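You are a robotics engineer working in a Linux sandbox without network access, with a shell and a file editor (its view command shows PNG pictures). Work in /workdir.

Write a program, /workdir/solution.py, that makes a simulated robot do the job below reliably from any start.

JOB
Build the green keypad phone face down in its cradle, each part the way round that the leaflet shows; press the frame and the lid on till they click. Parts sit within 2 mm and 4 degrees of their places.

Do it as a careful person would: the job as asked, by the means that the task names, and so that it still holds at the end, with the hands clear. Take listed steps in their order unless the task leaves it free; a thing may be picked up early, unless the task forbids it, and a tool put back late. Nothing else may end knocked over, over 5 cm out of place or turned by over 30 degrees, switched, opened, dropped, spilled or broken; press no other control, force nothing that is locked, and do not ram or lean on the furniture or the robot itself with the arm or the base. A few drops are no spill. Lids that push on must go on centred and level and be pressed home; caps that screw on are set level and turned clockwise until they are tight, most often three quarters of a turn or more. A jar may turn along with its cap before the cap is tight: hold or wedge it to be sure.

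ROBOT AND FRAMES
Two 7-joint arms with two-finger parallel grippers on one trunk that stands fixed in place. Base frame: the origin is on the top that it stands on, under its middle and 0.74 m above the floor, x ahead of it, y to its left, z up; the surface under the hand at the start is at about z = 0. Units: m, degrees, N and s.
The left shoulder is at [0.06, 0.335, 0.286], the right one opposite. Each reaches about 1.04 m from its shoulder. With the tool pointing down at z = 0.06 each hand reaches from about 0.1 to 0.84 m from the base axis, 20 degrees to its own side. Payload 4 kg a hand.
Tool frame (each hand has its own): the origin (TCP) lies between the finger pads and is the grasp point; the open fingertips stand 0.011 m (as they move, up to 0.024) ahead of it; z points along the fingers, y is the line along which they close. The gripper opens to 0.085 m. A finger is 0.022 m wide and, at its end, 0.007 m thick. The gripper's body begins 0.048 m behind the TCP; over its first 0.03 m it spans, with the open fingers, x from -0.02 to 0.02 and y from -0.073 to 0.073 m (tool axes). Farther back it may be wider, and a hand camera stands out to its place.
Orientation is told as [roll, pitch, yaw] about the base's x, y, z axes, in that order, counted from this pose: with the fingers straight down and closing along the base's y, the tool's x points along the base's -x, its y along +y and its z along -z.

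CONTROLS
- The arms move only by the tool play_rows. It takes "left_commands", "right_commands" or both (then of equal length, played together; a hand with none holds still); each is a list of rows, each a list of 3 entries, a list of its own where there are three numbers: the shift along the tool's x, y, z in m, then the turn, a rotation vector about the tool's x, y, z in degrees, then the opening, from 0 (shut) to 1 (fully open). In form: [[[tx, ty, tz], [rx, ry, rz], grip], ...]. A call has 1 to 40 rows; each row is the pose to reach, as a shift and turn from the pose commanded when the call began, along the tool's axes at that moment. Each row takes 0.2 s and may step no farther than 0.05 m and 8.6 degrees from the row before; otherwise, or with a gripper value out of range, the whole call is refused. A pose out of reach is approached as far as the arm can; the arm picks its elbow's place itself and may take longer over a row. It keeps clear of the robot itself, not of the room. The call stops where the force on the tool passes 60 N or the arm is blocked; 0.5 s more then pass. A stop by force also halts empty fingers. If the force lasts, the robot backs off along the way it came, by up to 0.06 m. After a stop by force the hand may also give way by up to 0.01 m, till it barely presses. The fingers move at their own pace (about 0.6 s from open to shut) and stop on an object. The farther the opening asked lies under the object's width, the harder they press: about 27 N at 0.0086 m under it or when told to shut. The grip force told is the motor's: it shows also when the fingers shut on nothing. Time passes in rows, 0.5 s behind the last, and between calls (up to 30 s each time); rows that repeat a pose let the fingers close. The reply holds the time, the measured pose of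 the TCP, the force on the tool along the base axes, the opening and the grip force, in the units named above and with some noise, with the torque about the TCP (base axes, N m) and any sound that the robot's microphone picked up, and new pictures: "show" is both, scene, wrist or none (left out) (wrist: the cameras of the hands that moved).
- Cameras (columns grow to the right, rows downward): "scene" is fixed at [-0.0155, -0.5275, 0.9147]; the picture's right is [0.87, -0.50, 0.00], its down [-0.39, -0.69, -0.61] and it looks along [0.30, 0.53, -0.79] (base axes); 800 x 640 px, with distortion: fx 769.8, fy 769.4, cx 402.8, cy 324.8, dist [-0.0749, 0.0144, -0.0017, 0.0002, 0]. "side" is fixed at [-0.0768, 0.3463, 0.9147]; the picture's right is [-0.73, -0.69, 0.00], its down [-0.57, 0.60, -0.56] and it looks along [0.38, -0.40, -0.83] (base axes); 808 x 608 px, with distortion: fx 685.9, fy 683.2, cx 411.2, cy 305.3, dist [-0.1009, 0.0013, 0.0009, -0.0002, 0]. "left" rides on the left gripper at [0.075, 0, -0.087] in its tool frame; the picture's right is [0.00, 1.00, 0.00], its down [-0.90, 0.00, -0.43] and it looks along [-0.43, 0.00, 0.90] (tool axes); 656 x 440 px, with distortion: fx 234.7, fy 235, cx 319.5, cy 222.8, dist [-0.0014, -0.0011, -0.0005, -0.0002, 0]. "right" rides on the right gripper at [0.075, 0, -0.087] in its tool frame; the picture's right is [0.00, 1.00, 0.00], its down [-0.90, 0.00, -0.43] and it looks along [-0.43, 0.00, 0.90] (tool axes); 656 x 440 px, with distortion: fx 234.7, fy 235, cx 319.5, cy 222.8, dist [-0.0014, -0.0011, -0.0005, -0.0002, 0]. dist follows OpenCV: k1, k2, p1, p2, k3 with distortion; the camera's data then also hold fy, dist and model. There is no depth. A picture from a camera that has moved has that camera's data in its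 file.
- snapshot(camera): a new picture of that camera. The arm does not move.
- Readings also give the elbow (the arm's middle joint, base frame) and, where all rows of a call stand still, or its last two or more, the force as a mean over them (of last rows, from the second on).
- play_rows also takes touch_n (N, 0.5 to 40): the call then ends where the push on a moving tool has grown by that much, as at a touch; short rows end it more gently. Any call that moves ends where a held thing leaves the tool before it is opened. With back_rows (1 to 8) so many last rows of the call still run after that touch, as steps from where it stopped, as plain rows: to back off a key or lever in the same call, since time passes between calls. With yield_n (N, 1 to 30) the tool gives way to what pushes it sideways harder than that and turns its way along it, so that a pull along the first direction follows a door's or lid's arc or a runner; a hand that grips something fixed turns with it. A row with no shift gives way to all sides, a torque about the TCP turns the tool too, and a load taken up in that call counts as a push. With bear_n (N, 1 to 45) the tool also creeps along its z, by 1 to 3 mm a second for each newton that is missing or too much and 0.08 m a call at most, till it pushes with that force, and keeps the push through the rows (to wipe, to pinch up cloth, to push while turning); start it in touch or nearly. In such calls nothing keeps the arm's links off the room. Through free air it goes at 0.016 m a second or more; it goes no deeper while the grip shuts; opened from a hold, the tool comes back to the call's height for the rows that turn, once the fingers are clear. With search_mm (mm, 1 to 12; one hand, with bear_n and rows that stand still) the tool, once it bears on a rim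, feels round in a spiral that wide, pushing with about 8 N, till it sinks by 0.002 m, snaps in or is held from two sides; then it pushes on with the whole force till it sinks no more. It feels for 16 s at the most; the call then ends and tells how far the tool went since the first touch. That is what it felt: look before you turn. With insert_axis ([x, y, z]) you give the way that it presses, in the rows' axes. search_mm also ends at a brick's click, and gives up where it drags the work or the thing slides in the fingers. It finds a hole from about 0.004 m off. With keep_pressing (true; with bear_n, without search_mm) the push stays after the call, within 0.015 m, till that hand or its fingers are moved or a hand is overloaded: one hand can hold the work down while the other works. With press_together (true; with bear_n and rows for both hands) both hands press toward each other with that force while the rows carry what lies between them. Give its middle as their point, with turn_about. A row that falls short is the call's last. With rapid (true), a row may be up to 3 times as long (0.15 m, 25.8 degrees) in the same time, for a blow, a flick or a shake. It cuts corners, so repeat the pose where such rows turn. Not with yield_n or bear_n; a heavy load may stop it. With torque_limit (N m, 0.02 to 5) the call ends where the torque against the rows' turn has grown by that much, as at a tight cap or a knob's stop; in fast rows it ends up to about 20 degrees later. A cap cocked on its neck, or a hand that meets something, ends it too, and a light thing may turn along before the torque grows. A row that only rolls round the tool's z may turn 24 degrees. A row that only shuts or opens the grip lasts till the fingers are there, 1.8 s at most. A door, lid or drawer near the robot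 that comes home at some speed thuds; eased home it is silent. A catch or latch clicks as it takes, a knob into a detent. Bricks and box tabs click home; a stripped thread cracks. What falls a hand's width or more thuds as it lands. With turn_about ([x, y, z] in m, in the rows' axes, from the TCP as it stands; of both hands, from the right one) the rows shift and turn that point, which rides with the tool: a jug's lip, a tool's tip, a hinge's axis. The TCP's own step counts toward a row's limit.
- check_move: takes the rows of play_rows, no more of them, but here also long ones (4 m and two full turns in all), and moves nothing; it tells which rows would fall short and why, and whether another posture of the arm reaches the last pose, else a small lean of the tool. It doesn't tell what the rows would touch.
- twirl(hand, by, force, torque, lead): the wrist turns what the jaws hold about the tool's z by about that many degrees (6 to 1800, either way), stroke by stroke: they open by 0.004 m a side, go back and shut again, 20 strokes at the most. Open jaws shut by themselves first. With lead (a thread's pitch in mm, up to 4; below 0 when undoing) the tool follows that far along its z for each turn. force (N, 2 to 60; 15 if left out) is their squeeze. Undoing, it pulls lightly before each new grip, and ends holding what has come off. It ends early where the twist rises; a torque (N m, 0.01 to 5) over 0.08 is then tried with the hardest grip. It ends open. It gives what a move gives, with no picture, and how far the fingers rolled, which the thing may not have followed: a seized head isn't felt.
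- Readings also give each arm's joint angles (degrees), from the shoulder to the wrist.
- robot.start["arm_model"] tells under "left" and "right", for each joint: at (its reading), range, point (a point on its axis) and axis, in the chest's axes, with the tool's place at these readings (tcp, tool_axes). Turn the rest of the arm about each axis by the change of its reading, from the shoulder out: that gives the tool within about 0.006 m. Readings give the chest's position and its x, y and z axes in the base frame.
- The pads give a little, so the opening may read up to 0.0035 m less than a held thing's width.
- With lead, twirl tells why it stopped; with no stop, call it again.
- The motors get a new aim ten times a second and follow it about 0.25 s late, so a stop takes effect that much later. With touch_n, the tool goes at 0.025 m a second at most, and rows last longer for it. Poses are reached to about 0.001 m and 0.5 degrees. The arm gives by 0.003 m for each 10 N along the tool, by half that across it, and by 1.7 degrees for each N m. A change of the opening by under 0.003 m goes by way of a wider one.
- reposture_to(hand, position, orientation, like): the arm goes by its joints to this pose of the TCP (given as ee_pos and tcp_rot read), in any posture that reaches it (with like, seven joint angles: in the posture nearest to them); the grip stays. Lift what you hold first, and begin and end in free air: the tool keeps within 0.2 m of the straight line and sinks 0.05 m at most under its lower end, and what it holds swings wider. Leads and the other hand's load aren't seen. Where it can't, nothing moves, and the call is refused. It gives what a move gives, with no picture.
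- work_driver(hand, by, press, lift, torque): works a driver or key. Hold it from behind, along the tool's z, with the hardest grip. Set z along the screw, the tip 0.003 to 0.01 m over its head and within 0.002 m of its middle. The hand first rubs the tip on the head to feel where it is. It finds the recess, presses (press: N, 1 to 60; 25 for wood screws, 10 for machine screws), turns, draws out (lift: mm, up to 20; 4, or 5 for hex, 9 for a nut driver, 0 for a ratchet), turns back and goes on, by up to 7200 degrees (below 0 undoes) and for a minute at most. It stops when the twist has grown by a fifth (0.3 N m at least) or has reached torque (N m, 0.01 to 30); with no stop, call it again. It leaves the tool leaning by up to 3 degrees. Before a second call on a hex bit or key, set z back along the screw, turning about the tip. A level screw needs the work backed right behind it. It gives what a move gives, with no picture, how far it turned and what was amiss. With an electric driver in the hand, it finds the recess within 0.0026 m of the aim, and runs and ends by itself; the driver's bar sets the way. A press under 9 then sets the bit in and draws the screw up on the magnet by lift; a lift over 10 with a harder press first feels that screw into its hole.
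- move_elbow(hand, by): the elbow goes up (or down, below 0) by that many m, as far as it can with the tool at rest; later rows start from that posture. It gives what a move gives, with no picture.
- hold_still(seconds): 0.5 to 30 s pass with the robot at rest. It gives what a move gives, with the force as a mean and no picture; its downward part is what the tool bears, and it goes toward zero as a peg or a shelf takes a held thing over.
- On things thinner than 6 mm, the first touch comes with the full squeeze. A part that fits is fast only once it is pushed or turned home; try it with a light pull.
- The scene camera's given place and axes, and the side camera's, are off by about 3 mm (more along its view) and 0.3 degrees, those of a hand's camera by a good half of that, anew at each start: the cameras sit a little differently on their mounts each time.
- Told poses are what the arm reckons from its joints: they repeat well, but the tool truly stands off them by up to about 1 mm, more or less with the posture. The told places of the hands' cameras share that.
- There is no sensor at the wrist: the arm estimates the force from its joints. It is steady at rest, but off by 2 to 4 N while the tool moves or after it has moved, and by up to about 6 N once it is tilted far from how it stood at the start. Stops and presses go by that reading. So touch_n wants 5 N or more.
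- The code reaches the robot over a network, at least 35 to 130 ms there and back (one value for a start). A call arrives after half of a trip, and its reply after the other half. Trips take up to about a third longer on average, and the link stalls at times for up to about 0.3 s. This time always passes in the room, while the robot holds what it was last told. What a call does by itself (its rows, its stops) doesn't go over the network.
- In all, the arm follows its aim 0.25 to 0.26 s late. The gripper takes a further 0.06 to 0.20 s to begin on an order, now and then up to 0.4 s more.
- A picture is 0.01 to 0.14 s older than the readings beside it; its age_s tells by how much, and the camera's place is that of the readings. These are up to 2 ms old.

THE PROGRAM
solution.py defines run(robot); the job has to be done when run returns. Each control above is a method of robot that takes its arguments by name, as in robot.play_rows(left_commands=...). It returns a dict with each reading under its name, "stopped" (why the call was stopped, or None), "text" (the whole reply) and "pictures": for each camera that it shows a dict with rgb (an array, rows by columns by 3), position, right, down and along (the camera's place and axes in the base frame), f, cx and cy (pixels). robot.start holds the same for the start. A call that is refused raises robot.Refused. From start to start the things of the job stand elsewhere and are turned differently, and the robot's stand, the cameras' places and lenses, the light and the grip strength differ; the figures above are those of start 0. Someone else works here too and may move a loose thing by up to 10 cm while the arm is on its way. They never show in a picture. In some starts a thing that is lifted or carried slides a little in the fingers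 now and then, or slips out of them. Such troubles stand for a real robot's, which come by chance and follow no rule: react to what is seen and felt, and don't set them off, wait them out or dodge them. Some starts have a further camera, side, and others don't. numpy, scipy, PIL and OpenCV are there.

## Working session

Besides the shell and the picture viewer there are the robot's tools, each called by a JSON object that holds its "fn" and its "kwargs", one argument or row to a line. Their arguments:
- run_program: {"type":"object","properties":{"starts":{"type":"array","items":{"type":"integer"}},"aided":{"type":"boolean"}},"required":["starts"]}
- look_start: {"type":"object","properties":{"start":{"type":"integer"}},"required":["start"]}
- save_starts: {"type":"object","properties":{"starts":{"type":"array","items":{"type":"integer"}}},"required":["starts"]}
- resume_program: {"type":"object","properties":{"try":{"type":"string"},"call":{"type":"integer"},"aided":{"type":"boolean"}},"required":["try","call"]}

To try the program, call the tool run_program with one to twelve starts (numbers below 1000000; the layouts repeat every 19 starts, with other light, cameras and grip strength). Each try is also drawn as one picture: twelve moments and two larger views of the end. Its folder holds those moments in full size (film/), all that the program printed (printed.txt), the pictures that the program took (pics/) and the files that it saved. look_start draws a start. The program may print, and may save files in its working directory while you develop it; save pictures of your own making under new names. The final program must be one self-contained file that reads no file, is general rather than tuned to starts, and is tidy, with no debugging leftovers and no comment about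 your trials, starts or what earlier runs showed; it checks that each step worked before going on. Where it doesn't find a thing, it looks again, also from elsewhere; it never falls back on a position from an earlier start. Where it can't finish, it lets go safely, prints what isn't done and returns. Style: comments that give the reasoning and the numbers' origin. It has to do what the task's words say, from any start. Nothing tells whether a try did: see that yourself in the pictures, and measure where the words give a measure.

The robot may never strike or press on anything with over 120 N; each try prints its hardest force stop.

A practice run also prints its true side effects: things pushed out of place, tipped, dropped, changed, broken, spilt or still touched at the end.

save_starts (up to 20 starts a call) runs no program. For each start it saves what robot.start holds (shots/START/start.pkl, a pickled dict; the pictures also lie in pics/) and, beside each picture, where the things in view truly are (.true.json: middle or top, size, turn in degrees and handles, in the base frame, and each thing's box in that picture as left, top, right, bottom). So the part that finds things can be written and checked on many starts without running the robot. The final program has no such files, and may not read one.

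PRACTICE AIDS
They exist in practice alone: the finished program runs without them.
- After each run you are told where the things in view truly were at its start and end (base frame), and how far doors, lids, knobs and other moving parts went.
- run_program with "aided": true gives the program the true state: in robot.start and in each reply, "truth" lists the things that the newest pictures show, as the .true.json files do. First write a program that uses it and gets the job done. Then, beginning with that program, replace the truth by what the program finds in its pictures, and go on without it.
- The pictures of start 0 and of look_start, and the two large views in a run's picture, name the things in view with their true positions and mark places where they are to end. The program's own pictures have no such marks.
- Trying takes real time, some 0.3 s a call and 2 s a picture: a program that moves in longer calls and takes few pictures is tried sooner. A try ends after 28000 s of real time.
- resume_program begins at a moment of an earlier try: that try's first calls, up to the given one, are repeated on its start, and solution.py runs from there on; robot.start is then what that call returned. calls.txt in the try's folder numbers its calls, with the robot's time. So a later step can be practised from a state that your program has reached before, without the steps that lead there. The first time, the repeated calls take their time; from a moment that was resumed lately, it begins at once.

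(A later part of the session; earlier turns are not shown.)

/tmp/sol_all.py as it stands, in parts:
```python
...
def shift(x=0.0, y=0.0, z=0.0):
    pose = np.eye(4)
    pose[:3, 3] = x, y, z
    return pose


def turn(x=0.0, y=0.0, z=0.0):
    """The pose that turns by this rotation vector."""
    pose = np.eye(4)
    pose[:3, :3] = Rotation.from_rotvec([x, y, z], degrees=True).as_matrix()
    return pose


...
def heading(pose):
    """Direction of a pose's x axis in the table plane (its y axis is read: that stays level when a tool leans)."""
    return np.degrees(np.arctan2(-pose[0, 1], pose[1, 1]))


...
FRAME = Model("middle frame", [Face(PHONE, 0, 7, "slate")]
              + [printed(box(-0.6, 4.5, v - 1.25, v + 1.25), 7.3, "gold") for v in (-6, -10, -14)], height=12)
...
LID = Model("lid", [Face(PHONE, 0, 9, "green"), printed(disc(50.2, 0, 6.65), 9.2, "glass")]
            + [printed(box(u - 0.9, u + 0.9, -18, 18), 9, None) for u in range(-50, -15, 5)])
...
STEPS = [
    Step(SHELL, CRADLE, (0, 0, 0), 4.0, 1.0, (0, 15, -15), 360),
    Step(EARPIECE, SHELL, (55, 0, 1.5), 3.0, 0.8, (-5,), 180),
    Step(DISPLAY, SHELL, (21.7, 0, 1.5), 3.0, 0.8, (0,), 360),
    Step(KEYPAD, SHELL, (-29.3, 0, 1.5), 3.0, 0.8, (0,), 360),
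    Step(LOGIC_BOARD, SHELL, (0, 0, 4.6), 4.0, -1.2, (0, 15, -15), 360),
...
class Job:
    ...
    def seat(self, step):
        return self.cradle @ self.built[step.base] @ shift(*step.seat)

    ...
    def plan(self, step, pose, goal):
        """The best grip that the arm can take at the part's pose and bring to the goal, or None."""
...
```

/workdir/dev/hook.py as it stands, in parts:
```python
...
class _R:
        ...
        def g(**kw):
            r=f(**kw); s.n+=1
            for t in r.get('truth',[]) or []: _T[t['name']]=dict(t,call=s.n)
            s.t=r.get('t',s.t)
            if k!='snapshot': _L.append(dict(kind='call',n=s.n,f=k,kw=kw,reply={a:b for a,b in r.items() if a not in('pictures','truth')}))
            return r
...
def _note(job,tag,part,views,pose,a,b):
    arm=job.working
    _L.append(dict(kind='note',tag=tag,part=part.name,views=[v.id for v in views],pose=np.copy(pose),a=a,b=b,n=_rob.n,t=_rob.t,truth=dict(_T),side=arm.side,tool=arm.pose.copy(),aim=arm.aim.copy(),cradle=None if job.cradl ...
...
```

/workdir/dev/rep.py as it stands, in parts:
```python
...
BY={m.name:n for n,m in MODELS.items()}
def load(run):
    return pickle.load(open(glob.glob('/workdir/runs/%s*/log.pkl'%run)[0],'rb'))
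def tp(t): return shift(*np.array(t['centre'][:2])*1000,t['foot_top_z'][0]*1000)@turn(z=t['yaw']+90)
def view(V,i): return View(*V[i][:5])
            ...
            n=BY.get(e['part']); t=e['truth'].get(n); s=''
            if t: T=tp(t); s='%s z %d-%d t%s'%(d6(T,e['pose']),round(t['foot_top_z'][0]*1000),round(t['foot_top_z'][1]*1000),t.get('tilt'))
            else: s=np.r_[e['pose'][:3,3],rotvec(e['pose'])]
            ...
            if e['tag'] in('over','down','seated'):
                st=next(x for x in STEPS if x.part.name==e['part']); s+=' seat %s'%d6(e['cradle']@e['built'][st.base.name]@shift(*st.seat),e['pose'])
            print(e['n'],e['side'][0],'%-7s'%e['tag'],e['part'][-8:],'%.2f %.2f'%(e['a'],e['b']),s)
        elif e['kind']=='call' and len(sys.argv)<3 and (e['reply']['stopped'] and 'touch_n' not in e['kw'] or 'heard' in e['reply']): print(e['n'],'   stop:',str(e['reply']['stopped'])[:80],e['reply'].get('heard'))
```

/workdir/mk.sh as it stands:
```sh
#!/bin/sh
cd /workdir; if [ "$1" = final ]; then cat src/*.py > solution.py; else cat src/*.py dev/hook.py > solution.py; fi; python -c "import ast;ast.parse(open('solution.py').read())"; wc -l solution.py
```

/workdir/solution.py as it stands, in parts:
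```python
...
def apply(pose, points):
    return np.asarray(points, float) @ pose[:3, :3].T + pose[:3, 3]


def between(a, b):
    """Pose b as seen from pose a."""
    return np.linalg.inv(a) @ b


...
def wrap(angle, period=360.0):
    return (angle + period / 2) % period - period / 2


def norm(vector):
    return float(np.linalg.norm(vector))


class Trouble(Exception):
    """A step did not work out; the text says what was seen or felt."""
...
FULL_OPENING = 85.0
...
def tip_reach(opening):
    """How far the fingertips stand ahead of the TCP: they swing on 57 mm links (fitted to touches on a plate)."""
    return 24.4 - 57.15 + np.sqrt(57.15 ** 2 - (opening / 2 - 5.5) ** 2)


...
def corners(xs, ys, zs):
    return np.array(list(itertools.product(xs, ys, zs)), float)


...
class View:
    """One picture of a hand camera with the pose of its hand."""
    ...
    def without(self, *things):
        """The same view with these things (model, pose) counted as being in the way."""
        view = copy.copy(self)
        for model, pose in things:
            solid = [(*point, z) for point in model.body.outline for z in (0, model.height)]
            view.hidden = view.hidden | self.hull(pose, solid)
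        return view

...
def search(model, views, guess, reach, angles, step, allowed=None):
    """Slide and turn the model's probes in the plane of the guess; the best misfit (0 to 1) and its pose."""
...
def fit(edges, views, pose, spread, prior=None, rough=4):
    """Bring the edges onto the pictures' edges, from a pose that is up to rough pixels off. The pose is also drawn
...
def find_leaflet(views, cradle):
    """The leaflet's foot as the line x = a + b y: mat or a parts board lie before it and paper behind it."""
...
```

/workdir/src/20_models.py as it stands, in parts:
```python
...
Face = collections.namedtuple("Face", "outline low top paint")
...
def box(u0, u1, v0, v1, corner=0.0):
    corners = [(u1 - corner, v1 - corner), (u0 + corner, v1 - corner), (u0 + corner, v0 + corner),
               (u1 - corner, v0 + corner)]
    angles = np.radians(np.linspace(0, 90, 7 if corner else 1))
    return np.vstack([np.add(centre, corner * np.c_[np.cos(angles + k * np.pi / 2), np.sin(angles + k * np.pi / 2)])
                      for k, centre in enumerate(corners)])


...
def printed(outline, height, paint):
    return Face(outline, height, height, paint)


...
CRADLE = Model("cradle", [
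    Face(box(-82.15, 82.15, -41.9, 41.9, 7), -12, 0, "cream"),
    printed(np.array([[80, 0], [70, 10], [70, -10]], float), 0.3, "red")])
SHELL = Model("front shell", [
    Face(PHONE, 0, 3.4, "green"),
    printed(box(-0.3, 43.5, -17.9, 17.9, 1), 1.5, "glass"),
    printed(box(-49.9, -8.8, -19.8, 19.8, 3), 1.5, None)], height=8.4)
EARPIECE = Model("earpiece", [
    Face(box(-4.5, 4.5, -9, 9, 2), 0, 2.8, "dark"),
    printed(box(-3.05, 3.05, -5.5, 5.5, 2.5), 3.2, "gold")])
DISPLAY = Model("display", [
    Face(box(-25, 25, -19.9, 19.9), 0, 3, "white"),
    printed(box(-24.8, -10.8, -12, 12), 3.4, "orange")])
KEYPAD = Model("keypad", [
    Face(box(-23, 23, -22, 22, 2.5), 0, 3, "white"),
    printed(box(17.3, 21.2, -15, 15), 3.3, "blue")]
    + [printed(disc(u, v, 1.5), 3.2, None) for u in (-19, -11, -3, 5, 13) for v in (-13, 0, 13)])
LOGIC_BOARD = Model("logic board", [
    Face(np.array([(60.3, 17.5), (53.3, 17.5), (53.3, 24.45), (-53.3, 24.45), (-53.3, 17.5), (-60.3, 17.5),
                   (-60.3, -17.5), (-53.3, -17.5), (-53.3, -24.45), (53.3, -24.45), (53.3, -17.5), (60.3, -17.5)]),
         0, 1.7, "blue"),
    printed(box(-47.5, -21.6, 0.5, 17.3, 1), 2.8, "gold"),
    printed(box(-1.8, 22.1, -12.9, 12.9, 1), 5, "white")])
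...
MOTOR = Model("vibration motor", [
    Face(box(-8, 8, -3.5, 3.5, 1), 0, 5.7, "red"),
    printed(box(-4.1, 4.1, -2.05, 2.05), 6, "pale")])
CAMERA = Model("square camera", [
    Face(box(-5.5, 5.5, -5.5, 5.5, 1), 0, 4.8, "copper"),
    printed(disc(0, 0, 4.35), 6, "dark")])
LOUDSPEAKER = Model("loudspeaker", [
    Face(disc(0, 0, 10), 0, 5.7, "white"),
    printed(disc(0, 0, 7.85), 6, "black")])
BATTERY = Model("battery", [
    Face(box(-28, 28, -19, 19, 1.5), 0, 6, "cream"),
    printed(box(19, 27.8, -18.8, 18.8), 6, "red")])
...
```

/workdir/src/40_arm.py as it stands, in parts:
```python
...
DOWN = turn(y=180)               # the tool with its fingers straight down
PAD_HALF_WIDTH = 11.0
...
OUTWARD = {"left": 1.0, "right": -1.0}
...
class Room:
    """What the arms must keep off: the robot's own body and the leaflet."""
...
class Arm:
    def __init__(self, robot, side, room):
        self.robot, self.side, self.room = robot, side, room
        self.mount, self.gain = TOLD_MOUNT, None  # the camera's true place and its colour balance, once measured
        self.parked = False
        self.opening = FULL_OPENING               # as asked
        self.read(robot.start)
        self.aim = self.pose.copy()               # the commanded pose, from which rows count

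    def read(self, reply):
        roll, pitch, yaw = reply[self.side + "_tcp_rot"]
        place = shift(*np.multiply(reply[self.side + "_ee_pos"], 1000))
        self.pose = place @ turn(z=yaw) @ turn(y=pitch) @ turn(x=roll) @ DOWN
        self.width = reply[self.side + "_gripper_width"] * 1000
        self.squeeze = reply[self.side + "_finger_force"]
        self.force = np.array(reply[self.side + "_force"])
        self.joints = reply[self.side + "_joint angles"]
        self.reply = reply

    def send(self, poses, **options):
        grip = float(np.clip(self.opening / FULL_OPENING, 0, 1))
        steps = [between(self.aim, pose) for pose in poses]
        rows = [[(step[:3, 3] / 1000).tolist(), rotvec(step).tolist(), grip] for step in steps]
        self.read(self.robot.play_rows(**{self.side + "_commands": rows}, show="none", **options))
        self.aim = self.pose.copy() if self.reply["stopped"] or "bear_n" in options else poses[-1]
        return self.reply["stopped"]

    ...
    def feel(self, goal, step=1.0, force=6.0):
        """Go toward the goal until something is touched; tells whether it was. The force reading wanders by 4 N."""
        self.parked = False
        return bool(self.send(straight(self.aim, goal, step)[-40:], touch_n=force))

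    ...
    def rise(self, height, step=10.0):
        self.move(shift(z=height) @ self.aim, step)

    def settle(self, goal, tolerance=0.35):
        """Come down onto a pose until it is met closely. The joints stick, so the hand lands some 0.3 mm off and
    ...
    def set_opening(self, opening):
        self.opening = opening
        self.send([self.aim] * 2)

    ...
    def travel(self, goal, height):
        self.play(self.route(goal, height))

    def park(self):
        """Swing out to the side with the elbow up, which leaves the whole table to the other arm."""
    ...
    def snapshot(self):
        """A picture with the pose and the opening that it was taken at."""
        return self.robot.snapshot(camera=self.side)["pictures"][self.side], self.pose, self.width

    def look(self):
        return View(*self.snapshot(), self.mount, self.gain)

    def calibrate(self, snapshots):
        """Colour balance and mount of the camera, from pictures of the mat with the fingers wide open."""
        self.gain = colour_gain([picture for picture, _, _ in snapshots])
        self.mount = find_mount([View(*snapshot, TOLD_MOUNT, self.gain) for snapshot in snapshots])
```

View /workdir/out/a.png

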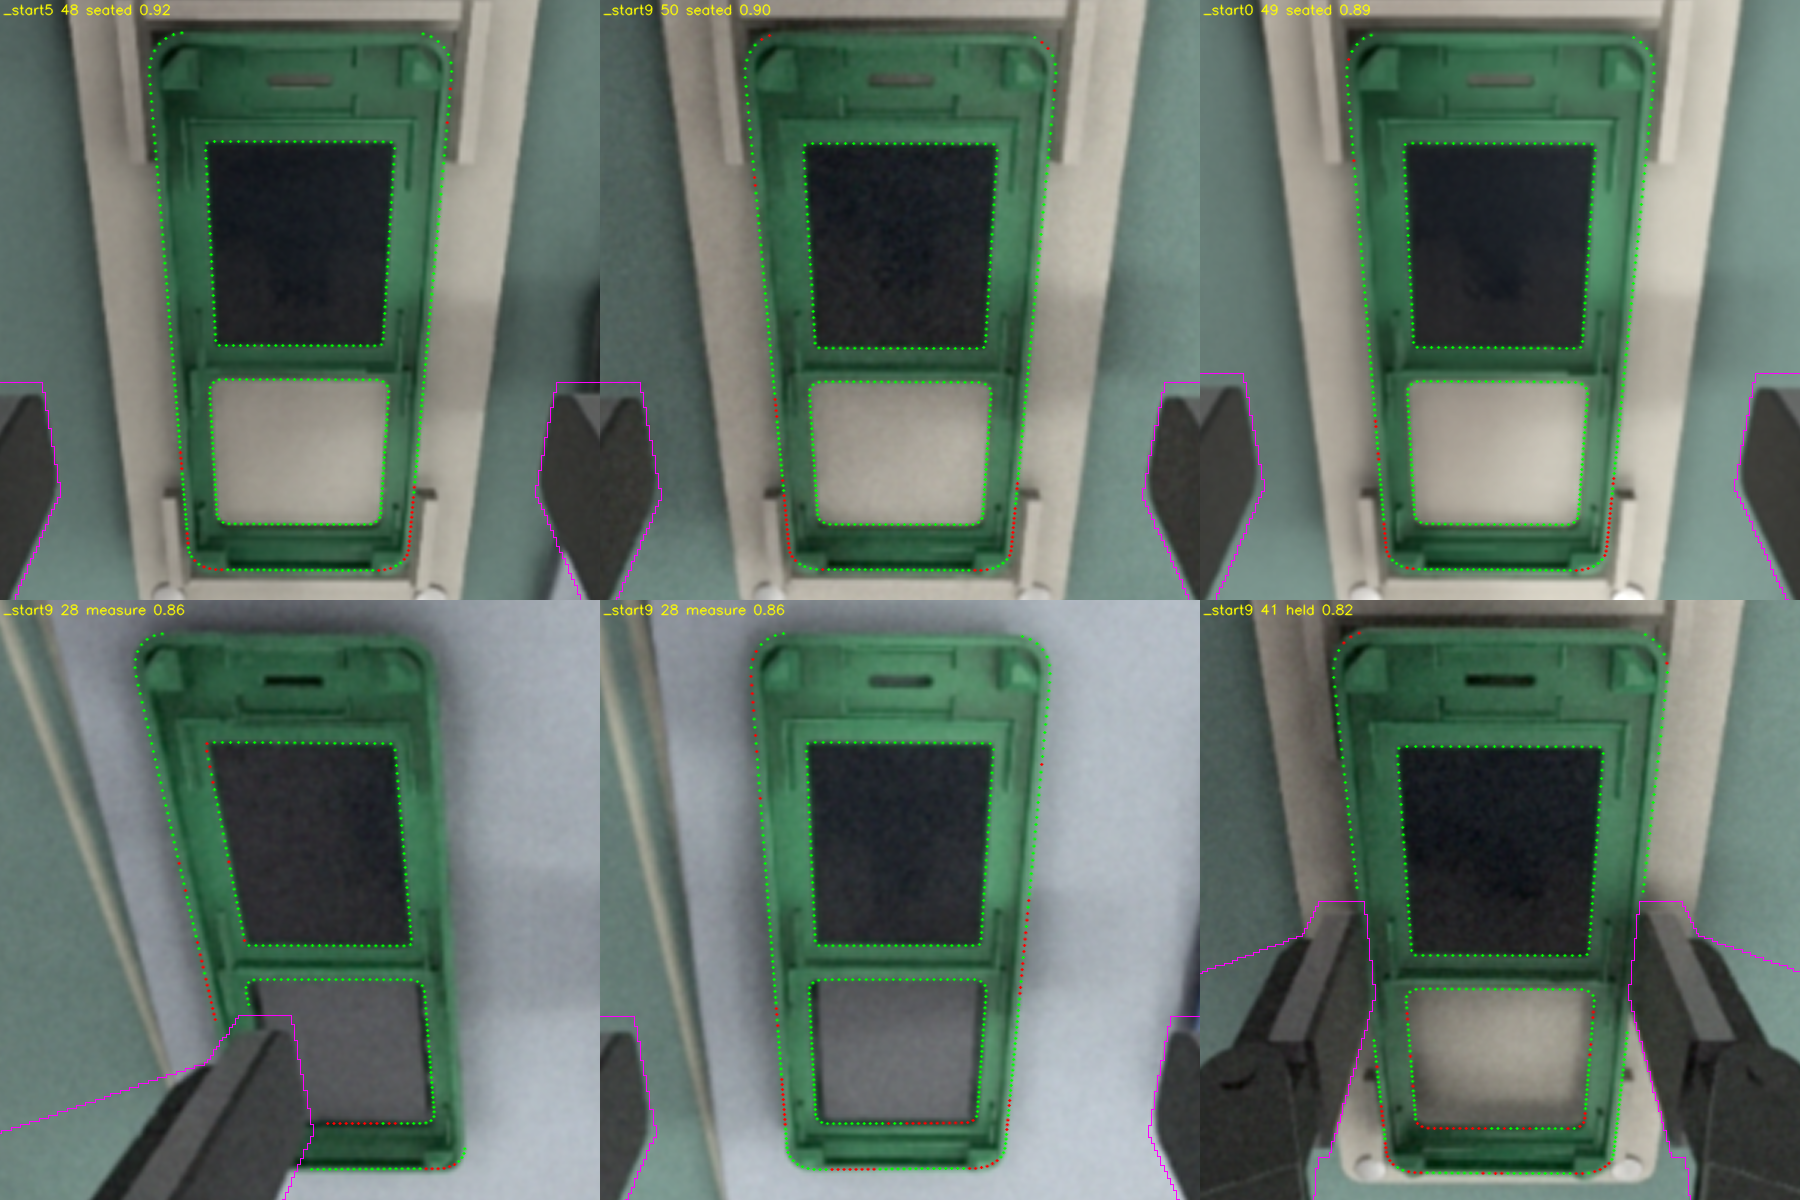

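```bash
cd /workdir && ls shots | tr '\n' ' '; cat > dev/p1.py <<'E'
from rep import *
import json
class R: start=pickle.load(open('/workdir/shots/0/start.pkl','rb'))
rng=np.random.default_rng(0)
for s in range(19):
    T={}
    for f in glob.glob('/workdir/shots/%d/pics/*.true.json'%s):
        d=json.load(open(f)); 
        for t in (d if isinstance(d,list) else d.get('things',d)): T[t['name']]=t
    job=Job(R); lf=T['keypad phone leaflet']; cy=-20 if abs(lf['centre'][1]+0.115)<0.03 else -70
    a=np.radians(lf['yaw']+90); c=np.array(lf['centre'][:2])*1000-96.5*np.array([np.cos(a),np.sin(a)]); b=-np.tan(a); job.room.leaflet_foot=(c[0]-b*c[1],b)
    out=[]
    for st in STEPS:
        n=BY[st.part.name]
        if n not in T: out.append('?'); continue
        p=tp(T[n]); goal=shift(350,cy,12)@shift(*st.seat[:3]); g=job.plan(st,p,goal)
        lean=lambda g:round(np.degrees(np.arccos(-g.hold[2,2])))
        w='NONE' if g is None else '%s%d'%(g.arm.side[0],lean(g))
        if st.part in(FRAME,LID):
            k=0
            for _ in range(10):
                d=rng.uniform(-70,70,2); k+=job.plan(st,shift(*d)@p@turn(z=rng.uniform(-30,30)),goal) is None
            w+='(%d,%d,%d;%d)'%(*p[:2,3],heading(p),k)
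        out.append(w)
    print(s,int(c[0]),' '.join(out))
E
python dev/p1.py
```

```text
0 1 10 11 12 13 14 15 16 17 18 2 3 4 5 6 7 8 9 0 514 l0 l0 l0 r0 l0 l0(179,-1,39;0) l0 l0 l0 l0 r0(428,-349,-49;0)
1 517 l0 l0 r0 r10 l0 l0(413,-21,172;0) l0 l0 l0 l0 l0(115,-149,135;0)
2 521 l0 l0 r0 r0 l0 l0(173,51,-4;0) l0 l0 l0 l0 l0(294,-302,-105;0)
3 520 l0 l0 r0 r0 l0 l0(407,-60,26;0) l0 l0 l0 l0 l0(355,-217,146;0)
4 475 r0 l0 l0 r0 l0 l0(378,-213,9;0) l0 l0 l0 l0 l0(54,-152,-103;0)
5 516 l0 l0 r0 r0 l0 l0(339,-149,-85;0) l0 l0 l0 l0 l0(192,-332,-1;0)
6 501 l0 l0 r0 r0 l0 l0(207,-293,7;0) l0 l0 l0 l0 r0(387,-177,106;0)
7 499 l0 l0 r0 r0 l0 l0(168,10,22;0) l0 l0 l0 l0 r0(328,-344,139;0)
8 527 l0 l0 l0 r0 l0 l0(125,76,78;0) l0 l0 l0 l0 l0(439,-154,-59;0)
9 501 l0 l0 l0 l0 l0 l0(356,-249,1;0) l0 l10 l0 l0 r0(349,-386,-88;0)
10 464 l0 l0 r0 r0 l0 l0(192,88,91;0) l0 l0 l0 l0 l0(321,-270,-139;0)
11 519 r0 l0 r0 r0 l0 l0(426,-73,9;0) l0 l0 l0 l0 l0(89,-181,88;0)
12 454 l0 l20 l0 r0 l0 r30(123,-454,50;6) r30 l10 l0 l0 r0(284,-457,-64;0)
13 524 l0 l0 r0 r0 l0 r10(292,-365,-171;0) l0 l0 l0 l0 l0(464,-109,84;3)
14 515 r0 l0 r0 r0 l0 l0(183,-239,141;0) l0 l0 l0 l0 l0(387,-149,124;0)
15 501 l0 l0 l0 l0 l0 r20(168,-447,148;0) l10 r10 l0 l0 l0(219,-137,89;0)
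16 466 l0 l0 r0 r0 l0 l0(366,-148,19;0) l0 l0 l0 l0 r0(336,-345,26;0)
17 498 r0 l0 r0 r20 l0 l0(289,-62,69;0) l0 l0 l0 l0 l0(278,-295,-173;0)
18 470 l0 l0 r0 r0 l0 l0(91,-125,-84;0) l0 l0 l0 l0 r0(372,-312,-138;0)
```

```bash
cd /workdir && cp -r src /tmp/src_013 && python - <<'E'
import re
s=open('src/20_models.py').read()
s=s.replace("""    Face(box(-4.5, 4.5, -9, 9, 2), 0, 2.8, "dark"),
    printed(box(-3.05, 3.05, -5.5, 5.5, 2.5), 3.2, "gold")])""","""    Face(box(-9, 9, -4.5, 4.5, 2), 0, 2.8, "dark"),
    printed(box(-5.5, 5.5, -3.05, 3.05, 2.5), 3.2, "gold")])""")
open('src/20_models.py','w').write(s)

s=open('src/40_arm.py').read()
s=s.replace("""        self.opening = FULL_OPENING               # as asked
""","""        self.opening = FULL_OPENING               # as asked
        self.heard = ""
""")
s=s.replace("""        self.reply = reply

""","""        self.heard += str(reply.get("heard") or "")
        self.reply = reply

    def holds(self):
        return self.squeeze > 3 and self.width > 2

    def tips_height(self):
        \"\"\"The height of the fingertips' lowest corner.\"\"\"
        half = self.width / 2
        return apply(self.pose, corners((-PAD_HALF_WIDTH, PAD_HALF_WIDTH), (-half, half),
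                                        (tip_reach(self.width),)))[:, 2].min()

""",1)
open('src/40_arm.py','w').write(s)
E
cat > src/50_task.py <<'E'


# ------------------------------------------------------------------ the leaflet's steps

# base: what the part sits in; seat: where, in the base's frame; rim: how far the guides round the seat stand over it;
# tips: the height of the fingertips over the part's underside; spots: where along u it may be gripped, best first;
# symmetry: the turn after which it looks and fits the same (0: round); pad: a flat spot (u, z) to press on.
Step = collections.namedtuple("Step", "part base seat rim tips spots symmetry pad")
STEPS = [
    Step(SHELL, CRADLE, shift(), 4.0, 1.0, (0, 15, -15), 360, (22, 1.5)),
    Step(EARPIECE, SHELL, shift(55, 0, 1.5) @ turn(z=90), 3.0, 0.8, (0,), 180, (0, 3)),
    Step(DISPLAY, SHELL, shift(21.7, 0, 1.5), 3.0, 0.8, (0,), 360, (0, 3)),
    Step(KEYPAD, SHELL, shift(-29.3, 0, 1.5), 3.0, 0.8, (0,), 360, (0, 3)),
    Step(LOGIC_BOARD, SHELL, shift(0, 0, 4.5), 4.0, -1.2, (0, 15, -15), 360, (10, 5)),
    Step(FRAME, SHELL, shift(0, 0, 4.5), 4.0, 2.0, (0, 18, -18), 360, (-12, 7)),
    Step(MOTOR, FRAME, shift(26, -15, 7), 2.0, 2.6, (0,), 180, (0, 6)),
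    Step(CAMERA, FRAME, shift(50, 0, 7), 2.0, 2.6, (0,), 90, (0, 6)),
    Step(LOUDSPEAKER, FRAME, shift(26, 8, 7), 2.0, 2.6, (0,), 0, (0, 6)),
    Step(BATTERY, FRAME, shift(-22.3, 0, 7), 3.0, 2.0, (0,), 360, (0, 6)),
    Step(LID, FRAME, shift(0, 0, 7), 7.0, 3.0, (0, 18, -18), 360, (0, 9))]
CLICKING = (FRAME, LID)

CRADLE_LEVEL, STAND_LEVEL, STAND_HEIGHT = 12.0, 15.0, 7.0   # a part's stand is 7 mm high, on a board of 8 mm
LEVELS = (0.0, 8.0, 15.0, 22.0)                             # mat, board, stand or cradle, the phone's frame
LOOK_HEIGHT = 35.0    # over a grip, for the close pictures
CARRY_HEIGHT = 44.0   # of fingertips and load: the finished phone, the tallest thing on the way, is 33 mm high
FAIR_MISFIT, FAIR_SUPPORT = 0.4, 0.55

# turned: by how much the part's frame is turned within its symmetry; hold: the tool in that frame.
Grip = collections.namedtuple("Grip", "arm turned spot hold")


def level(pose, z=None):
    """The pose laid flat, at its own height or another."""
    return shift(pose[0, 3], pose[1, 3], pose[2, 3] if z is None else z) @ turn(z=heading(pose))


def tilt(pose):
    return np.degrees(np.arccos(min(abs(pose[2, 2]), 1.0)))


def holding(step, spot, lean, flip):
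    """The tool in a part's frame: closing across v, leaning about that line, its camera toward +u or -u."""
    tool = turn(y=lean) @ turn(z=flip) @ DOWN
    # A leaning pad touches the part in a triangle at its lower corner; the triangle's middle goes to the spot.
    lower, reach = -np.sign(round(tool[2, 0], 6)), tip_reach(step.part.width)
    inset = (step.part.body.top - step.tips) / (3 * abs(np.tan(np.radians(lean))) + 1e-6)
    contact, corner = apply(tool, [(lower * max(PAD_HALF_WIDTH - inset, 0), 0, reach),
                                   (lower * PAD_HALF_WIDTH, 0, reach)])
    return shift(spot - contact[0], 0, step.tips - corner[2]) @ tool


def angles_for(step, span=360):
    span = min(span, step.symmetry)
    return np.arange(-span / 2, span / 2 + 0.1, 7.5 if step.part.small else 4)


def spread(step, u, v, z, lean, yaw):
    """A spread for fit. A small part's lean does not show in a picture, nor a round one's yaw."""
    lean = min(lean, 0.3) if step.part.small else lean
    return u, v, z, lean, lean, yaw if step.symmetry else 0.01


def covers(model, pose, points, margin):
    local = apply(np.linalg.inv(pose), points)
    return (abs(local[..., 0]) < model.length / 2 + margin) & (abs(local[..., 1]) < model.width / 2 + margin)


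class Job:
    def __init__(self, robot):
        self.room = Room()
        self.arms = {side: Arm(robot, side, self.room) for side in OUTWARD}
        self.arm = None                          # the one at work; the other is parked
        self.cradle = None                       # as last seen
        self.built = {CRADLE: np.eye(4)}         # what is in place, in the cradle's frame
        self.lying = {}                          # the loose parts, as last seen
        self.mistaken = collections.defaultdict(list)   # spots where a close look showed something else
        self.failed_grips = collections.Counter()

    def use(self, arm):
        for other in self.arms.values():
            if other is not arm:
                other.park()
        self.arm = arm

    def seat(self, step):
        return self.cradle @ self.built[step.base] @ step.seat

    def note(self, *args):
        pass

    # ---- finding

    def sweep(self, arm, offset):
        """Pictures of this arm's half of the table, 130 mm apart so that each spot is clear of the fingers in one.
        The hand is rolled toward the trunk to take in the space beside it."""
        self.use(arm)
        outward, snapshots = OUTWARD[arm.side], []
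        arm.opening = FULL_OPENING
        for y in {"left": (360, 230, 100), "right": (-480, -350, -220, -90)}[arm.side]:
            arm.travel(shift(340, y - offset * outward, 125) @ turn(y=10) @ turn(z=90 * outward) @ DOWN, 125)
            snapshots.append(arm.snapshot())
        if arm.gain is None:
            arm.calibrate(snapshots)
        return [View(*snapshot, arm.mount, arm.gain) for snapshot in snapshots]

    def survey(self, offset=0.0, levels=None):
        """Look over the table and note where the cradle, the leaflet and the loose parts are."""
        arms = sorted(self.arms.values(), key=lambda arm: (arm is not self.arm, arm.side == "left"))
        views = [view for arm in arms for view in self.sweep(arm, offset)]
        if self.cradle is None:
            misfit, cradle = search(CRADLE, views, shift(300, 0, CRADLE_LEVEL), 240, np.arange(-180, 180, 4), 3.0)
            if misfit > FAIR_MISFIT:
                raise Trouble("the cradle is not to be seen")
            self.cradle = cradle
            self.room.leaflet_foot = find_leaflet(views, cradle)[1:]
        self.lying = {}
        # Large parts first: they are the surer finds, and their details must not pass for small parts.
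        for step in sorted(STEPS, key=lambda step: (step.part is LID, -step.part.length)):
            part = step.part
            if part in self.built:
                continue
            heights = levels or [3.0 if part in CLICKING else STAND_LEVEL]
            misfit, pose = min((search(part, group, shift(270, y, z), reach, angles_for(step),
                                       1.25 if part.small else 2.5, self.free_for(part))
                                for group, y, reach in [([view], view.camera[1, 3], 260) for view in views]
                                + [(views, -60, 480)] * (not part.small) for z in heights), key=lambda find: find[0])
            self.note("survey", part, [], pose, misfit, 0)
            if misfit < FAIR_MISFIT:
                self.lying[part] = pose

    def free_for(self, part):
        """Where this part can be: before the leaflet, short of the neighbouring workplaces, not within another part."""
        def allowed(points):
            x, y = points[..., 0], points[..., 1]
            a, b = self.room.leaflet_foot
            free = (0 < x) & (x < a + b * y) & (-570 < y) & (y < 450)
            for other, pose in self.lying.items():
                if other is not part:
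                    free &= ~covers(other, pose, points, 0)
            for pose in self.mistaken[part]:
                free &= ~covers(part, pose, points, 2)
            return free
        return allowed

    def measure(self, step, views, guess, reach, span):
        """The part's pose in close views, or None if it is not there."""
        part = step.part
        misfit, pose = min((search(part, views, level(guess, z), reach, angles_for(step, span),
                                   0.7 if part.small else 1.5, self.free_for(part)) for z in range(0, 28, 4)),
                           key=lambda find: find[0])
        pose, support = fit(part.edges, views, pose, spread(step, 5, 5, 5, 4, 5), rough=4 if part.small else 8)
        self.note("measure", part, views, pose, misfit, support)
        return pose if misfit < FAIR_MISFIT and support > FAIR_SUPPORT else None

    def sight_base(self, step, views, poses):
        """Renew the poses of the cradle and of the step's base from views that show the part at these poses.

        The arm's reckoning is off by a millimetre or two, differently in each posture; that drops out when seat and
        part are taken from the same pictures."""
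        def clear_of(parts):
            things = [(part, self.cradle @ self.built[part]) for part in parts]
            return [view.without((step.part, pose), *things) for view, pose in zip(views, poses)]

        order = list(self.built)
        clear, known = clear_of(order[1:]), level(self.cradle, CRADLE_LEVEL)
        pose, support = fit(CRADLE.edges, clear, self.cradle, (4, 4, 2, 0.25, 0.25, 2), known, rough=7)
        if support < 0.75:
            start = search(CRADLE, clear, known, 12, np.arange(-4, 5), 1.0)[1]
            pose, support = fit(CRADLE.edges, clear, start, (4, 4, 2, 0.25, 0.25, 2), known, rough=7)
        self.note("cradle", CRADLE, clear, pose, 0, support)
        if support < 0.6:
            raise Trouble("the cradle does not show clearly")
        self.cradle = pose
        if step.base is not CRADLE:   # the phone has some play in the cradle
            clear = clear_of(order[order.index(step.base) + 1:])
            pose, support = fit(step.base.edges, clear, self.cradle @ self.built[step.base],
                                (0.4, 0.4, 0.01, 0.01, 0.01, 0.3), rough=3)
            self.note("base", step.base, clear, pose, 0, support)
            if support > 0.7:
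                self.built[step.base] = between(self.cradle, pose)

    # ---- picking

    def plan(self, step, pose, goal):
        """The best grip that an arm can take at the part's pose and bring to the goal, or None."""
        plans = []
        for turned in np.arange(0, 360, step.symmetry or 30):
            start = pose @ turn(z=turned)
            for arm, spot, flip in itertools.product(self.arms.values(), step.spots, (180, 0)):
                for lean in (0, 10, -10, 20, -20, 30, -30, 40, -40):
                    hold = holding(step, spot, lean, flip)
                    margin = min(self.room.margin(arm.side, shift(z=z) @ place @ hold)
                                 for place in (start, goal) for z in (0, LOOK_HEIGHT))
                    if margin > 0:
                        # Upright fingers hold best, and the camera sees best from the upper side of a lean.
                        cost = (abs(lean) * (2 if step.part.height < 6.5 else 1) + 15 * (hold[2, 0] < -0.1)
                                + abs(spot) / 2 + 3 * (flip == 0) + 3 * max(0, 12 - margin)
                                + 4 * (arm is not self.arm) + abs(wrap(heading(start) - heading(goal))) / 10
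                                + 25 * self.failed_grips[self.grip_key(step, start, spot)])
                        plans.append((cost, Grip(arm, turned, spot, hold)))
                    if margin > 12 and lean == 0:
                        break
        return min(plans, key=lambda plan: plan[0])[1] if plans else None

    @staticmethod
    def grip_key(step, pose, spot):
        """What tells grips apart that put the fingers down in different places."""
        return step.part, spot, round(heading(pose) / 30) % 6

    def look_round(self, step):
        """Search for a part that has left the fingers, below the hand and where it came from."""
        arm = self.arm
        arm.opening = FULL_OPENING
        arm.rise(max(0.0, 110 - arm.aim[2, 3]), 30)
        view = arm.look()
        pose = self.measure(step, [view], level(view.tool), 140, 360)
        if pose is not None:
            self.lying[step.part] = pose

    def approach(self, step):
        """Bring a hand over the part and measure it from two sides; returns the grip and the part's pose."""
        part, surveys = step.part, 0
        for _ in range(8):
            if part not in self.lying and surveys < 3:
                self.survey(65.0 * (surveys % 2), LEVELS)
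                surveys += 1
            if part not in self.lying:
                continue
            grip = self.plan(step, self.lying[part], self.seat(step))
            if grip is None:
                raise Trouble(f"neither arm can take the {part.name} where it lies")
            arm, guess = grip.arm, self.lying[part] @ turn(z=grip.turned)
            self.use(arm)
            arm.opening = FULL_OPENING
            over = shift(z=LOOK_HEIGHT) @ guess @ grip.hold
            beside = max((over @ shift(y=y) for y in (50, -50)), key=lambda pose: self.room.margin(arm.side, pose))
            views = []
            for stop in (beside, over):
                arm.travel(stop, CARRY_HEIGHT + 25 if stop is beside else 0)
                views.append(arm.look())
            pose = self.measure(step, views, guess, 16, 45)
            if pose is None:   # someone may have moved it by up to 100 mm
                pose = self.measure(step, views[1:], guess, 110, 360)
                if pose is None:
                    self.mistaken[part].append(self.lying.pop(part))
                    continue
            elif norm(between(guess, pose)[:2, 3]) < 10 and abs(wrap(heading(pose) - heading(guess))) < 15:
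                self.lying[part] = pose
                return grip, pose
            self.lying[part] = pose
        raise Trouble(f"the {part.name} is not to be found")

    def see_held(self, step, view, held, just_gripped=False):
        """The held part in the tool's frame. The pads fix its v and yaw.

        The camera rides along, so a shift along the pads and one along the fingers look much alike. Closing may lift
        a part by a millimetre or two and does not shift it; later on, a larger change has to be a slide."""
        part, start = step.part, view.tool @ held
        u, z = (0.3, 1.5) if just_gripped else (0.6, 0.5)
        pitch = 0.3 if part.small else 2.0
        pose, support = fit(part.edges, [view], start, (u, 0.4, z, 0.3 if part.small else 2.0, pitch, 0.3))
        if support < FAIR_SUPPORT or abs(between(start, pose)[2, 3]) > 2.5:
            misfit, pose = search(part, [view], start, 12, [0], 0.7)
            pose, support = fit(part.edges, [view], pose, (3, 0.4, 0.5, 0.3, pitch, 0.3))
        self.note("held", part, [view], pose, 0, support)
        # Between the fingers a small part may lie in shade too deep to show its edges.
        return between(view.tool, pose) if support > FAIR_SUPPORT else held

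    def pick(self, step):
        """Take the part up; returns its pose in the tool's frame."""
        part = step.part
        grip, pose = self.approach(step)
        arm = grip.arm
        self.failed_grips[self.grip_key(step, pose, grip.spot)] += 1
        arm.opening = part.width + 8
        arm.move(shift(z=part.height + 4 - step.tips) @ pose @ grip.hold, 12)
        view = arm.look()
        pose, support = fit(part.edges, [view], pose, spread(step, 2, 2, 0.3, 0.3, 1), rough=3)
        self.note("last", part, [view], pose, 0, support)
        if support < FAIR_SUPPORT:
            raise Trouble(f"the {part.name} is no longer under the hand")
        # Two pictures give the height to 1 mm, a touch of the ground beside the part to 0.3 mm.
        arm.feel(shift(z=-STAND_HEIGHT - 7 - step.tips) @ pose @ grip.hold, 1.5)
        ground = arm.tips_height()
        depth = (pose @ shift(grip.spot))[2, 3] - ground
        self.note("ground", part, [], pose, depth, 0)
        if covers(SHELL, self.cradle, pose[:3, 3], 0):
            ground = max(ground, self.seat(step)[2, 3])
        elif tilt(pose) < 2.5:
            for height in (0, STAND_HEIGHT):
                if abs(depth - height) < 3:
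                    pose = fit(part.edges, [view], shift(z=height - depth) @ pose, spread(step, 2, 2, 0.01, 0.3, 1))[0]
                    depth = height
        if depth < 0.7 - part.body.top:
            raise Trouble(f"the fingers met something on the way down to the {part.name}")
        goal = shift(z=max(0, ground + 0.5 - step.tips - (pose @ shift(grip.spot))[2, 3])) @ pose @ grip.hold
        arm.settle(goal, 0.45)
        # 4 mm under the width squeezes with about 12 N: enough to square the part up, and gentle on thin ones.
        arm.set_opening(part.width - 4)
        self.note("closed", part, [], pose, arm.width, arm.squeeze)
        if abs(arm.width - part.width) > 1.5 or not arm.holds():
            raise Trouble(f"the fingers closed to {arm.width:.1f} mm on the {part.name}")
        self.failed_grips[self.grip_key(step, pose, grip.spot)] -= 1
        # Closing centres the part and squares it to the pads; its height and its place along the pads stay.
        x, _, z = between(arm.pose, pose)[:3, 3]
        held = np.linalg.inv(grip.hold)
        held[:3, 3] = x, 0, z
        del self.lying[part]
        arm.rise(12, 4)
        return self.see_held(step, arm.look(), held, just_gripped=True)

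    # ---- placing

    def place(self, step, held):
        part, arm = step.part, self.arm
        lowest = max(tip_reach(part.width), held[2, 3])
        arm.travel(shift(z=step.rim + 10) @ self.seat(step) @ np.linalg.inv(held), CARRY_HEIGHT + lowest)
        for height, move in ((step.rim + 3, arm.move), (step.rim + 0.8, arm.settle)):
            if not arm.holds():
                raise Trouble(f"the {part.name} has left the fingers")
            view = arm.look()
            held = self.see_held(step, view, held)
            self.sight_base(step, [view], [view.tool @ held])
            goal = self.seat(step) @ np.linalg.inv(held)
            move(shift(z=height) @ goal)
        # The arm gives 0.3 mm a newton, so the aim has to go 2 mm past a contact for it to be felt.
        self.note("over", part, [], arm.pose @ held, 0, 0)
        arm.feel(shift(z=-5) @ goal)
        miss = arm.pose[:3, 3] - goal[:3, 3]
        self.note("down", part, [], arm.pose @ held, miss[2], 0)
        # Thin parts sink below the shell's wall, on which the fingers land first: they fall the last 2 mm, and the
        # hand, which a touch pushes aside, has to stand true for that.
        if miss[2] > 1.5 and norm(miss[:2]) > 0.4:
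            arm.settle(shift(z=miss[2] + 0.3) @ goal)
            self.note("down", part, [], arm.pose @ held, arm.pose[2, 3] - goal[2, 3], 1)
        arm.set_opening(part.width + 2.5)
        arm.rise(part.height + 3, 3)

    def inspect(self, step):
        """How the part lies relative to its seat, from a slanting view and one from nearly above."""
        part, arm = step.part, self.arm
        arm.opening = FULL_OPENING
        slanting = shift(z=max(0.0, self.seat(step)[2, 3] + part.height + 28 - arm.aim[2, 3])) @ arm.aim
        above = max((level(slanting) @ shift(x, y) @ between(level(slanting), slanting)
                     for x, y in ((55, 0), (0, 50), (0, -50))), key=lambda pose: min(self.room.margin(arm.side, pose), 5))
        views = []
        for stop in (slanting, above):
            arm.move(stop)
            views.append(arm.look())
        self.sight_base(step, views, [self.seat(step)] * 2)
        seat = self.seat(step)
        pose, support = fit(part.edges, views, seat, spread(step, 3, 3, 2, 2, 5))
        if support < 0.75:
            misfit, start = search(part, views, shift(z=step.rim) @ seat, 12, angles_for(step, 30), 0.7)
            pose, support = max((pose, support), fit(part.edges, views, start, spread(step, 3, 3, 2, 4, 5)),
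                                key=lambda found: found[1])
        self.note("seated", part, views, pose, 0, support)
        if support < FAIR_SUPPORT:
            raise Trouble(f"the {part.name} is not to be seen at its place")
        return between(seat, pose)

    def touch_top(self, step, offset):
        """Put the shut fingertips on a part that lies at this offset from its seat; returns their pose there."""
        arm, (u, z) = self.arm, step.pad
        top = level(self.seat(step) @ offset @ shift(u, 0, z))
        tool = shift(*top[:3, 3]) @ turn(z=heading(arm.aim)) @ DOWN @ shift(z=-tip_reach(0))
        arm.opening = 0.0
        arm.move(shift(z=max(8.0, arm.aim[2, 3] - tool[2, 3])) @ tool)
        arm.move(shift(z=4) @ tool, 10)
        if not arm.feel(shift(z=-6) @ tool):
            raise Trouble(f"the fingertips did not meet the {step.part.name}")
        self.note("touch", step.part, [], arm.pose, arm.pose[2, 3] - tool[2, 3], offset[2, 3])
        return arm.pose

    def slide(self, step, offset, path):
        """Drag a part along a path (shifts in the base frame) with the fingertips."""
        start = shift(z=-1.3) @ self.touch_top(step, offset)   # 1.3 mm past the touch press with about 4 N
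        self.arm.send([start] + [shift(*point) @ start for point in path])
        self.note("slid", step.part, [], self.arm.pose, self.arm.force[2], self.arm.pose[2, 3] - start[2, 3])
        self.arm.aim = self.arm.pose.copy()
        self.arm.rise(10, 4)

    def nudge(self, step, offset):
        """Slide a part that rests on its guides to its seat and once round it. As it drops in, the push fades."""
        back = -(self.seat(step)[:3, :3] @ offset[:3, 3])[:2]
        circle = 1.2 * np.array([(np.cos(angle), np.sin(angle)) for angle in np.radians(np.arange(0, 361, 45))])
        self.slide(step, offset, [back / 2, back, *(back + circle), back])

    def press(self, step, offset):
        """Press the part on until it has clicked; it may have done so under the touch that set it down."""
        arm = self.arm
        self.touch_top(step, offset)
        for force in (15, 30, 44):
            arm.send([arm.aim] * 8, bear_n=force)
            self.note("press", step.part, [], arm.pose, force, "snap" in arm.heard)
            if "snap" in arm.heard:
                break
        arm.rise(10, 4)
        return "snap" in arm.heard

    def make_sure(self, step):
        """See that the part that was set down is home, and help it there if it is only just off."""
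        part = step.part
        for nudges in range(3):
            offset = self.inspect(step)
            off, yaw = norm(offset[:2, 3]), abs(heading(offset))
            if part in CLICKING and (off < 1.5 and yaw < 1.5 or "snap" in self.arm.heard):
                if self.press(step, offset):
                    offset = self.inspect(step)
                    break
            elif off < 1.4 and yaw < 3.5 and offset[2, 3] < 0.8 and tilt(offset) < 1.3:
                break
            if off > 5 or yaw > 8 or nudges == 2:
                self.lying[part] = self.seat(step) @ offset
                raise Trouble(f"the {part.name} did not go home")
            self.nudge(step, offset)
        self.built[part] = self.built[step.base] @ step.seat @ level(offset, 0)

    def let_go(self):
        """Set down what the hand may hold, right where it is, and lift the hand clear."""
        arm = self.arm
        arm.aim = arm.pose.copy()
        if arm.holds():
            arm.feel(shift(z=-arm.tips_height() - 3) @ arm.aim, 4.5)
        arm.set_opening(min(arm.width + 6, FULL_OPENING))
        arm.rise(max(0.0, CARRY_HEIGHT - arm.tips_height()))

    def install(self, step):
        for attempt in range(6):
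            try:
                if attempt and step.part not in self.lying:
                    self.look_round(step)
                held = self.pick(step)
                self.arm.heard = ""
                self.place(step, held)
                return self.make_sure(step)
            except Trouble as trouble:
                print(f"Trying again: {trouble}.")
                self.note("trouble", step.part, [], self.arm.pose, 0, 0)
                self.let_go()
        raise Trouble(f"the {step.part.name} could not be put in")

    def assemble(self):
        self.survey()
        for step in STEPS:
            self.install(step)
        self.arm.rise(60, 30)


def run(robot):
    job = Job(robot)
    try:
        job.assemble()
    except Trouble as trouble:
        print("Not done:", trouble)
E
sed -i 's/arm=job.working/arm=job.arm/' dev/hook.py
python - <<'E'
s=open('/workdir/dev/rep.py').read()
s=s.replace("@shift(*st.seat)","@st.seat")
s=s.replace("def tp(t): return shift(*np.array(t['centre'][:2])*1000,t['foot_top_z'][0]*1000)@turn(z=t['yaw']+90)","def tp(t): return shift(*np.array(t['centre'][:2])*1000,t['foot_top_z'][0]*1000)@turn(z=t['yaw']+(0 if t['name']=='earpiece' else 90))")
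s=s.replace("T=tp(t); s=","T=tp(t); st=next(x for x in STEPS if x.part.name==e['part']); sy=st.symmetry or 1; T=T@turn(z=sy*round(wrap(heading(e['pose'])-heading(T))/sy)); s=")
s=s.replace("e['part'][-8:],'%.2f %.2f'","e['part'][-6:],'%.2f %.2f'")
open('/workdir/dev/rep.py','w').write(s)
E
cat > dev/x_pocket.py <<'E'

# ---- experiment: push each seated part to the four sides of its pocket
_ms=Job.make_sure
def _ms2(self,step):
    _ms(self,step)
    if step.part in CLICKING: return
    keep=self.built.pop(step.part)
    for d in ((2.2,0),(-3.2,0),(1,2.2),(0,-3.2)):
        try:
            self.slide(step,np.eye(4),[np.array(d)/2,np.array(d),np.array(d)]); off=self.inspect(step)
        except Trouble as t: print('exp',t); self.let_go()
    self.slide(step,np.eye(4),[(0,0.5),(0,1),(0,1)])
    _ms(self,step)
Job.make_sure=_ms2
E
./mk.sh; cat dev/x_pocket.py >> solution.py
```

```text
1202 solution.py
```

{"fn": "run_program", "kwargs": {
  "starts": [5,9],
  "aided": true
}}

```text
start 5: the program ran to its end; ended at 1042 s after 898 calls; force stops 0; side effects: none; picture: runs/014_start5/film.png
truly, at the start (base frame, m): front shell middle [0.302, 0.251, 0.019], turned -75.0 degrees; rubber keypad middle [0.182, 0.218, 0.017], turned -75.0 degrees; small display middle [0.206, 0.128, 0.017], turned -75.0 degrees; earpiece middle [0.223, -0.184, 0.017], turned -93.0 degrees; logic board middle [0.327, 0.16, 0.017], turned -75.0 degrees; round loudspeaker middle [0.268, -0.186, 0.018], turned -93.0 degrees; square camera middle [0.265, -0.242, 0.018], turned -93.0 degrees; vibration motor middle [0.22, -0.24, 0.018], turned -93.0 degrees; slim battery middle [0.247, -0.123, 0.018], turned -93.0 degrees; middle frame middle [0.339, -0.149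, 0.014], turned -175.0 degrees; battery lid middle [0.192, -0.332, 0.004], turned -91.0 degrees; keypad phone leaflet middle [0.613, -0.115, 0.133], turned -88.0 degrees; rear parts board middle [0.323, -0.186, 0.008], turned -93.0 degrees; front parts board middle [0.271, 0.194, 0.008], turned -75.0 degrees; red scrap tray middle [0.31, 0.445, 0.011], turned -90.0 degrees
truly, at the end (base frame, m): front shell middle [0.35, -0.02, 0.016], turned -90.0 degrees; rubber keypad middle [0.32, -0.02, 0.015], turned -90.0 degrees; small display middle [0.372, -0.02, 0.015], turned -90.0 degrees; earpiece middle [0.405, -0.02, 0.015], turned -91.0 degrees; logic board middle [0.351, -0.02, 0.019], turned -90.0 degrees; round loudspeaker middle [0.376, -0.012, 0.026], turned -94.0 degrees; square camera middle [0.4, -0.02, 0.027], turned -90.0 degrees; vibration motor middle [0.376, -0.035, 0.026], turned -90.0 degrees; slim battery middle [0.329, -0.02, 0.027], turned -90.0 degrees; middle frame middle [0.35, -0.02, 0.022], turned -90.0 degrees; battery lid middle [0.35, -0.02, 0.028], turned -90.0 degrees; black rubber pad middle [0.14, -0.715, 0.018], turned -90.0 degrees; pink phone body middle [0.24, -0.715, 0.019], turned -90.0 degrees; rear parts board middle [0.323, -0.186, 0.008], turned -93.0 degrees; phone parts board middle [0.24, -0.715, 0.008], turned -90.0 degrees; front parts board middle [0.271, 0.194, 0.008], turned -75.0 degrees
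calls 898 t 1041.5

start 9: the program ran to its end; ended at 1277 s after 568 calls; force stops 0; side effects: none; picture: runs/014_start9/film.png
truly, at the start (base frame, m): front shell middle [0.398, 0.185, 0.019], turned -94.0 degrees; rubber keypad middle [0.273, 0.195, 0.017], turned -94.0 degrees; small display middle [0.266, 0.101, 0.017], turned -94.0 degrees; earpiece middle [0.212, -0.303, 0.017], turned -89.0 degrees; logic board middle [0.391, 0.092, 0.017], turned -94.0 degrees; round loudspeaker middle [0.257, -0.302, 0.018], turned -89.0 degrees; square camera middle [0.258, -0.358, 0.018], turned -89.0 degrees; vibration motor middle [0.213, -0.359, 0.018], turned -89.0 degrees; slim battery middle [0.231, -0.24, 0.018], turned -89.0 degrees; middle frame middle [0.356, -0.249, 0.014], turned -89.0 degrees; battery lid middle [0.349, -0.386, 0.012], turned -178.0 degrees; keypad phone leaflet middle [0.598, -0.068, 0.133], turned -89.0 degrees; rear parts board middle [0.312, -0.297, 0.008], turned -89.0 degrees; front parts board middle [0.35, 0.142, 0.008], turned -94.0 degrees
truly, at the end (base frame, m): front shell middle [0.35, -0.07, 0.016], turned -90.0 degrees; rubber keypad middle [0.273, 0.195, 0.017], turned -94.0 degrees; small display middle [0.266, 0.101, 0.017], turned -94.0 degrees; earpiece middle [0.218, -0.302, 0.013], turned -89.0 degrees; logic board middle [0.391, 0.092, 0.017], turned -94.0 degrees; round loudspeaker middle [0.257, -0.302, 0.018], turned -89.0 degrees; square camera middle [0.258, -0.358, 0.018], turned -89.0 degrees; vibration motor middle [0.213, -0.359, 0.018], turned -89.0 degrees; slim battery middle [0.231, -0.24, 0.018], turned -89.0 degrees; middle frame middle [0.356, -0.249, 0.014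], turned -89.0 degrees; battery lid middle [0.349, -0.386, 0.012], turned -178.0 degrees; rear parts board middle [0.312, -0.296, 0.008], turned -89.0 degrees; black rubber pad middle [0.14, -0.765, 0.018], turned -90.0 degrees; pink phone body middle [0.24, -0.765, 0.019], turned -90.0 degrees; phone parts board middle [0.24, -0.765, 0.008], turned -90.0 degrees; white phone screen middle [0.34, -0.765, 0.016], turned -90.0 degrees
Trying again: the fingers closed to 6.0 mm on the earpiece.
Trying again: the earpiece is no longer under the hand.
Trying again: the earpiece is not to be found.
Trying again: the earpiece is not to be found.
Trying again: the earpiece is not to be found.
Trying again: the earpiece is not to be found.
Not done: the earpiece could not be put in
calls 568 t 1277.1
```

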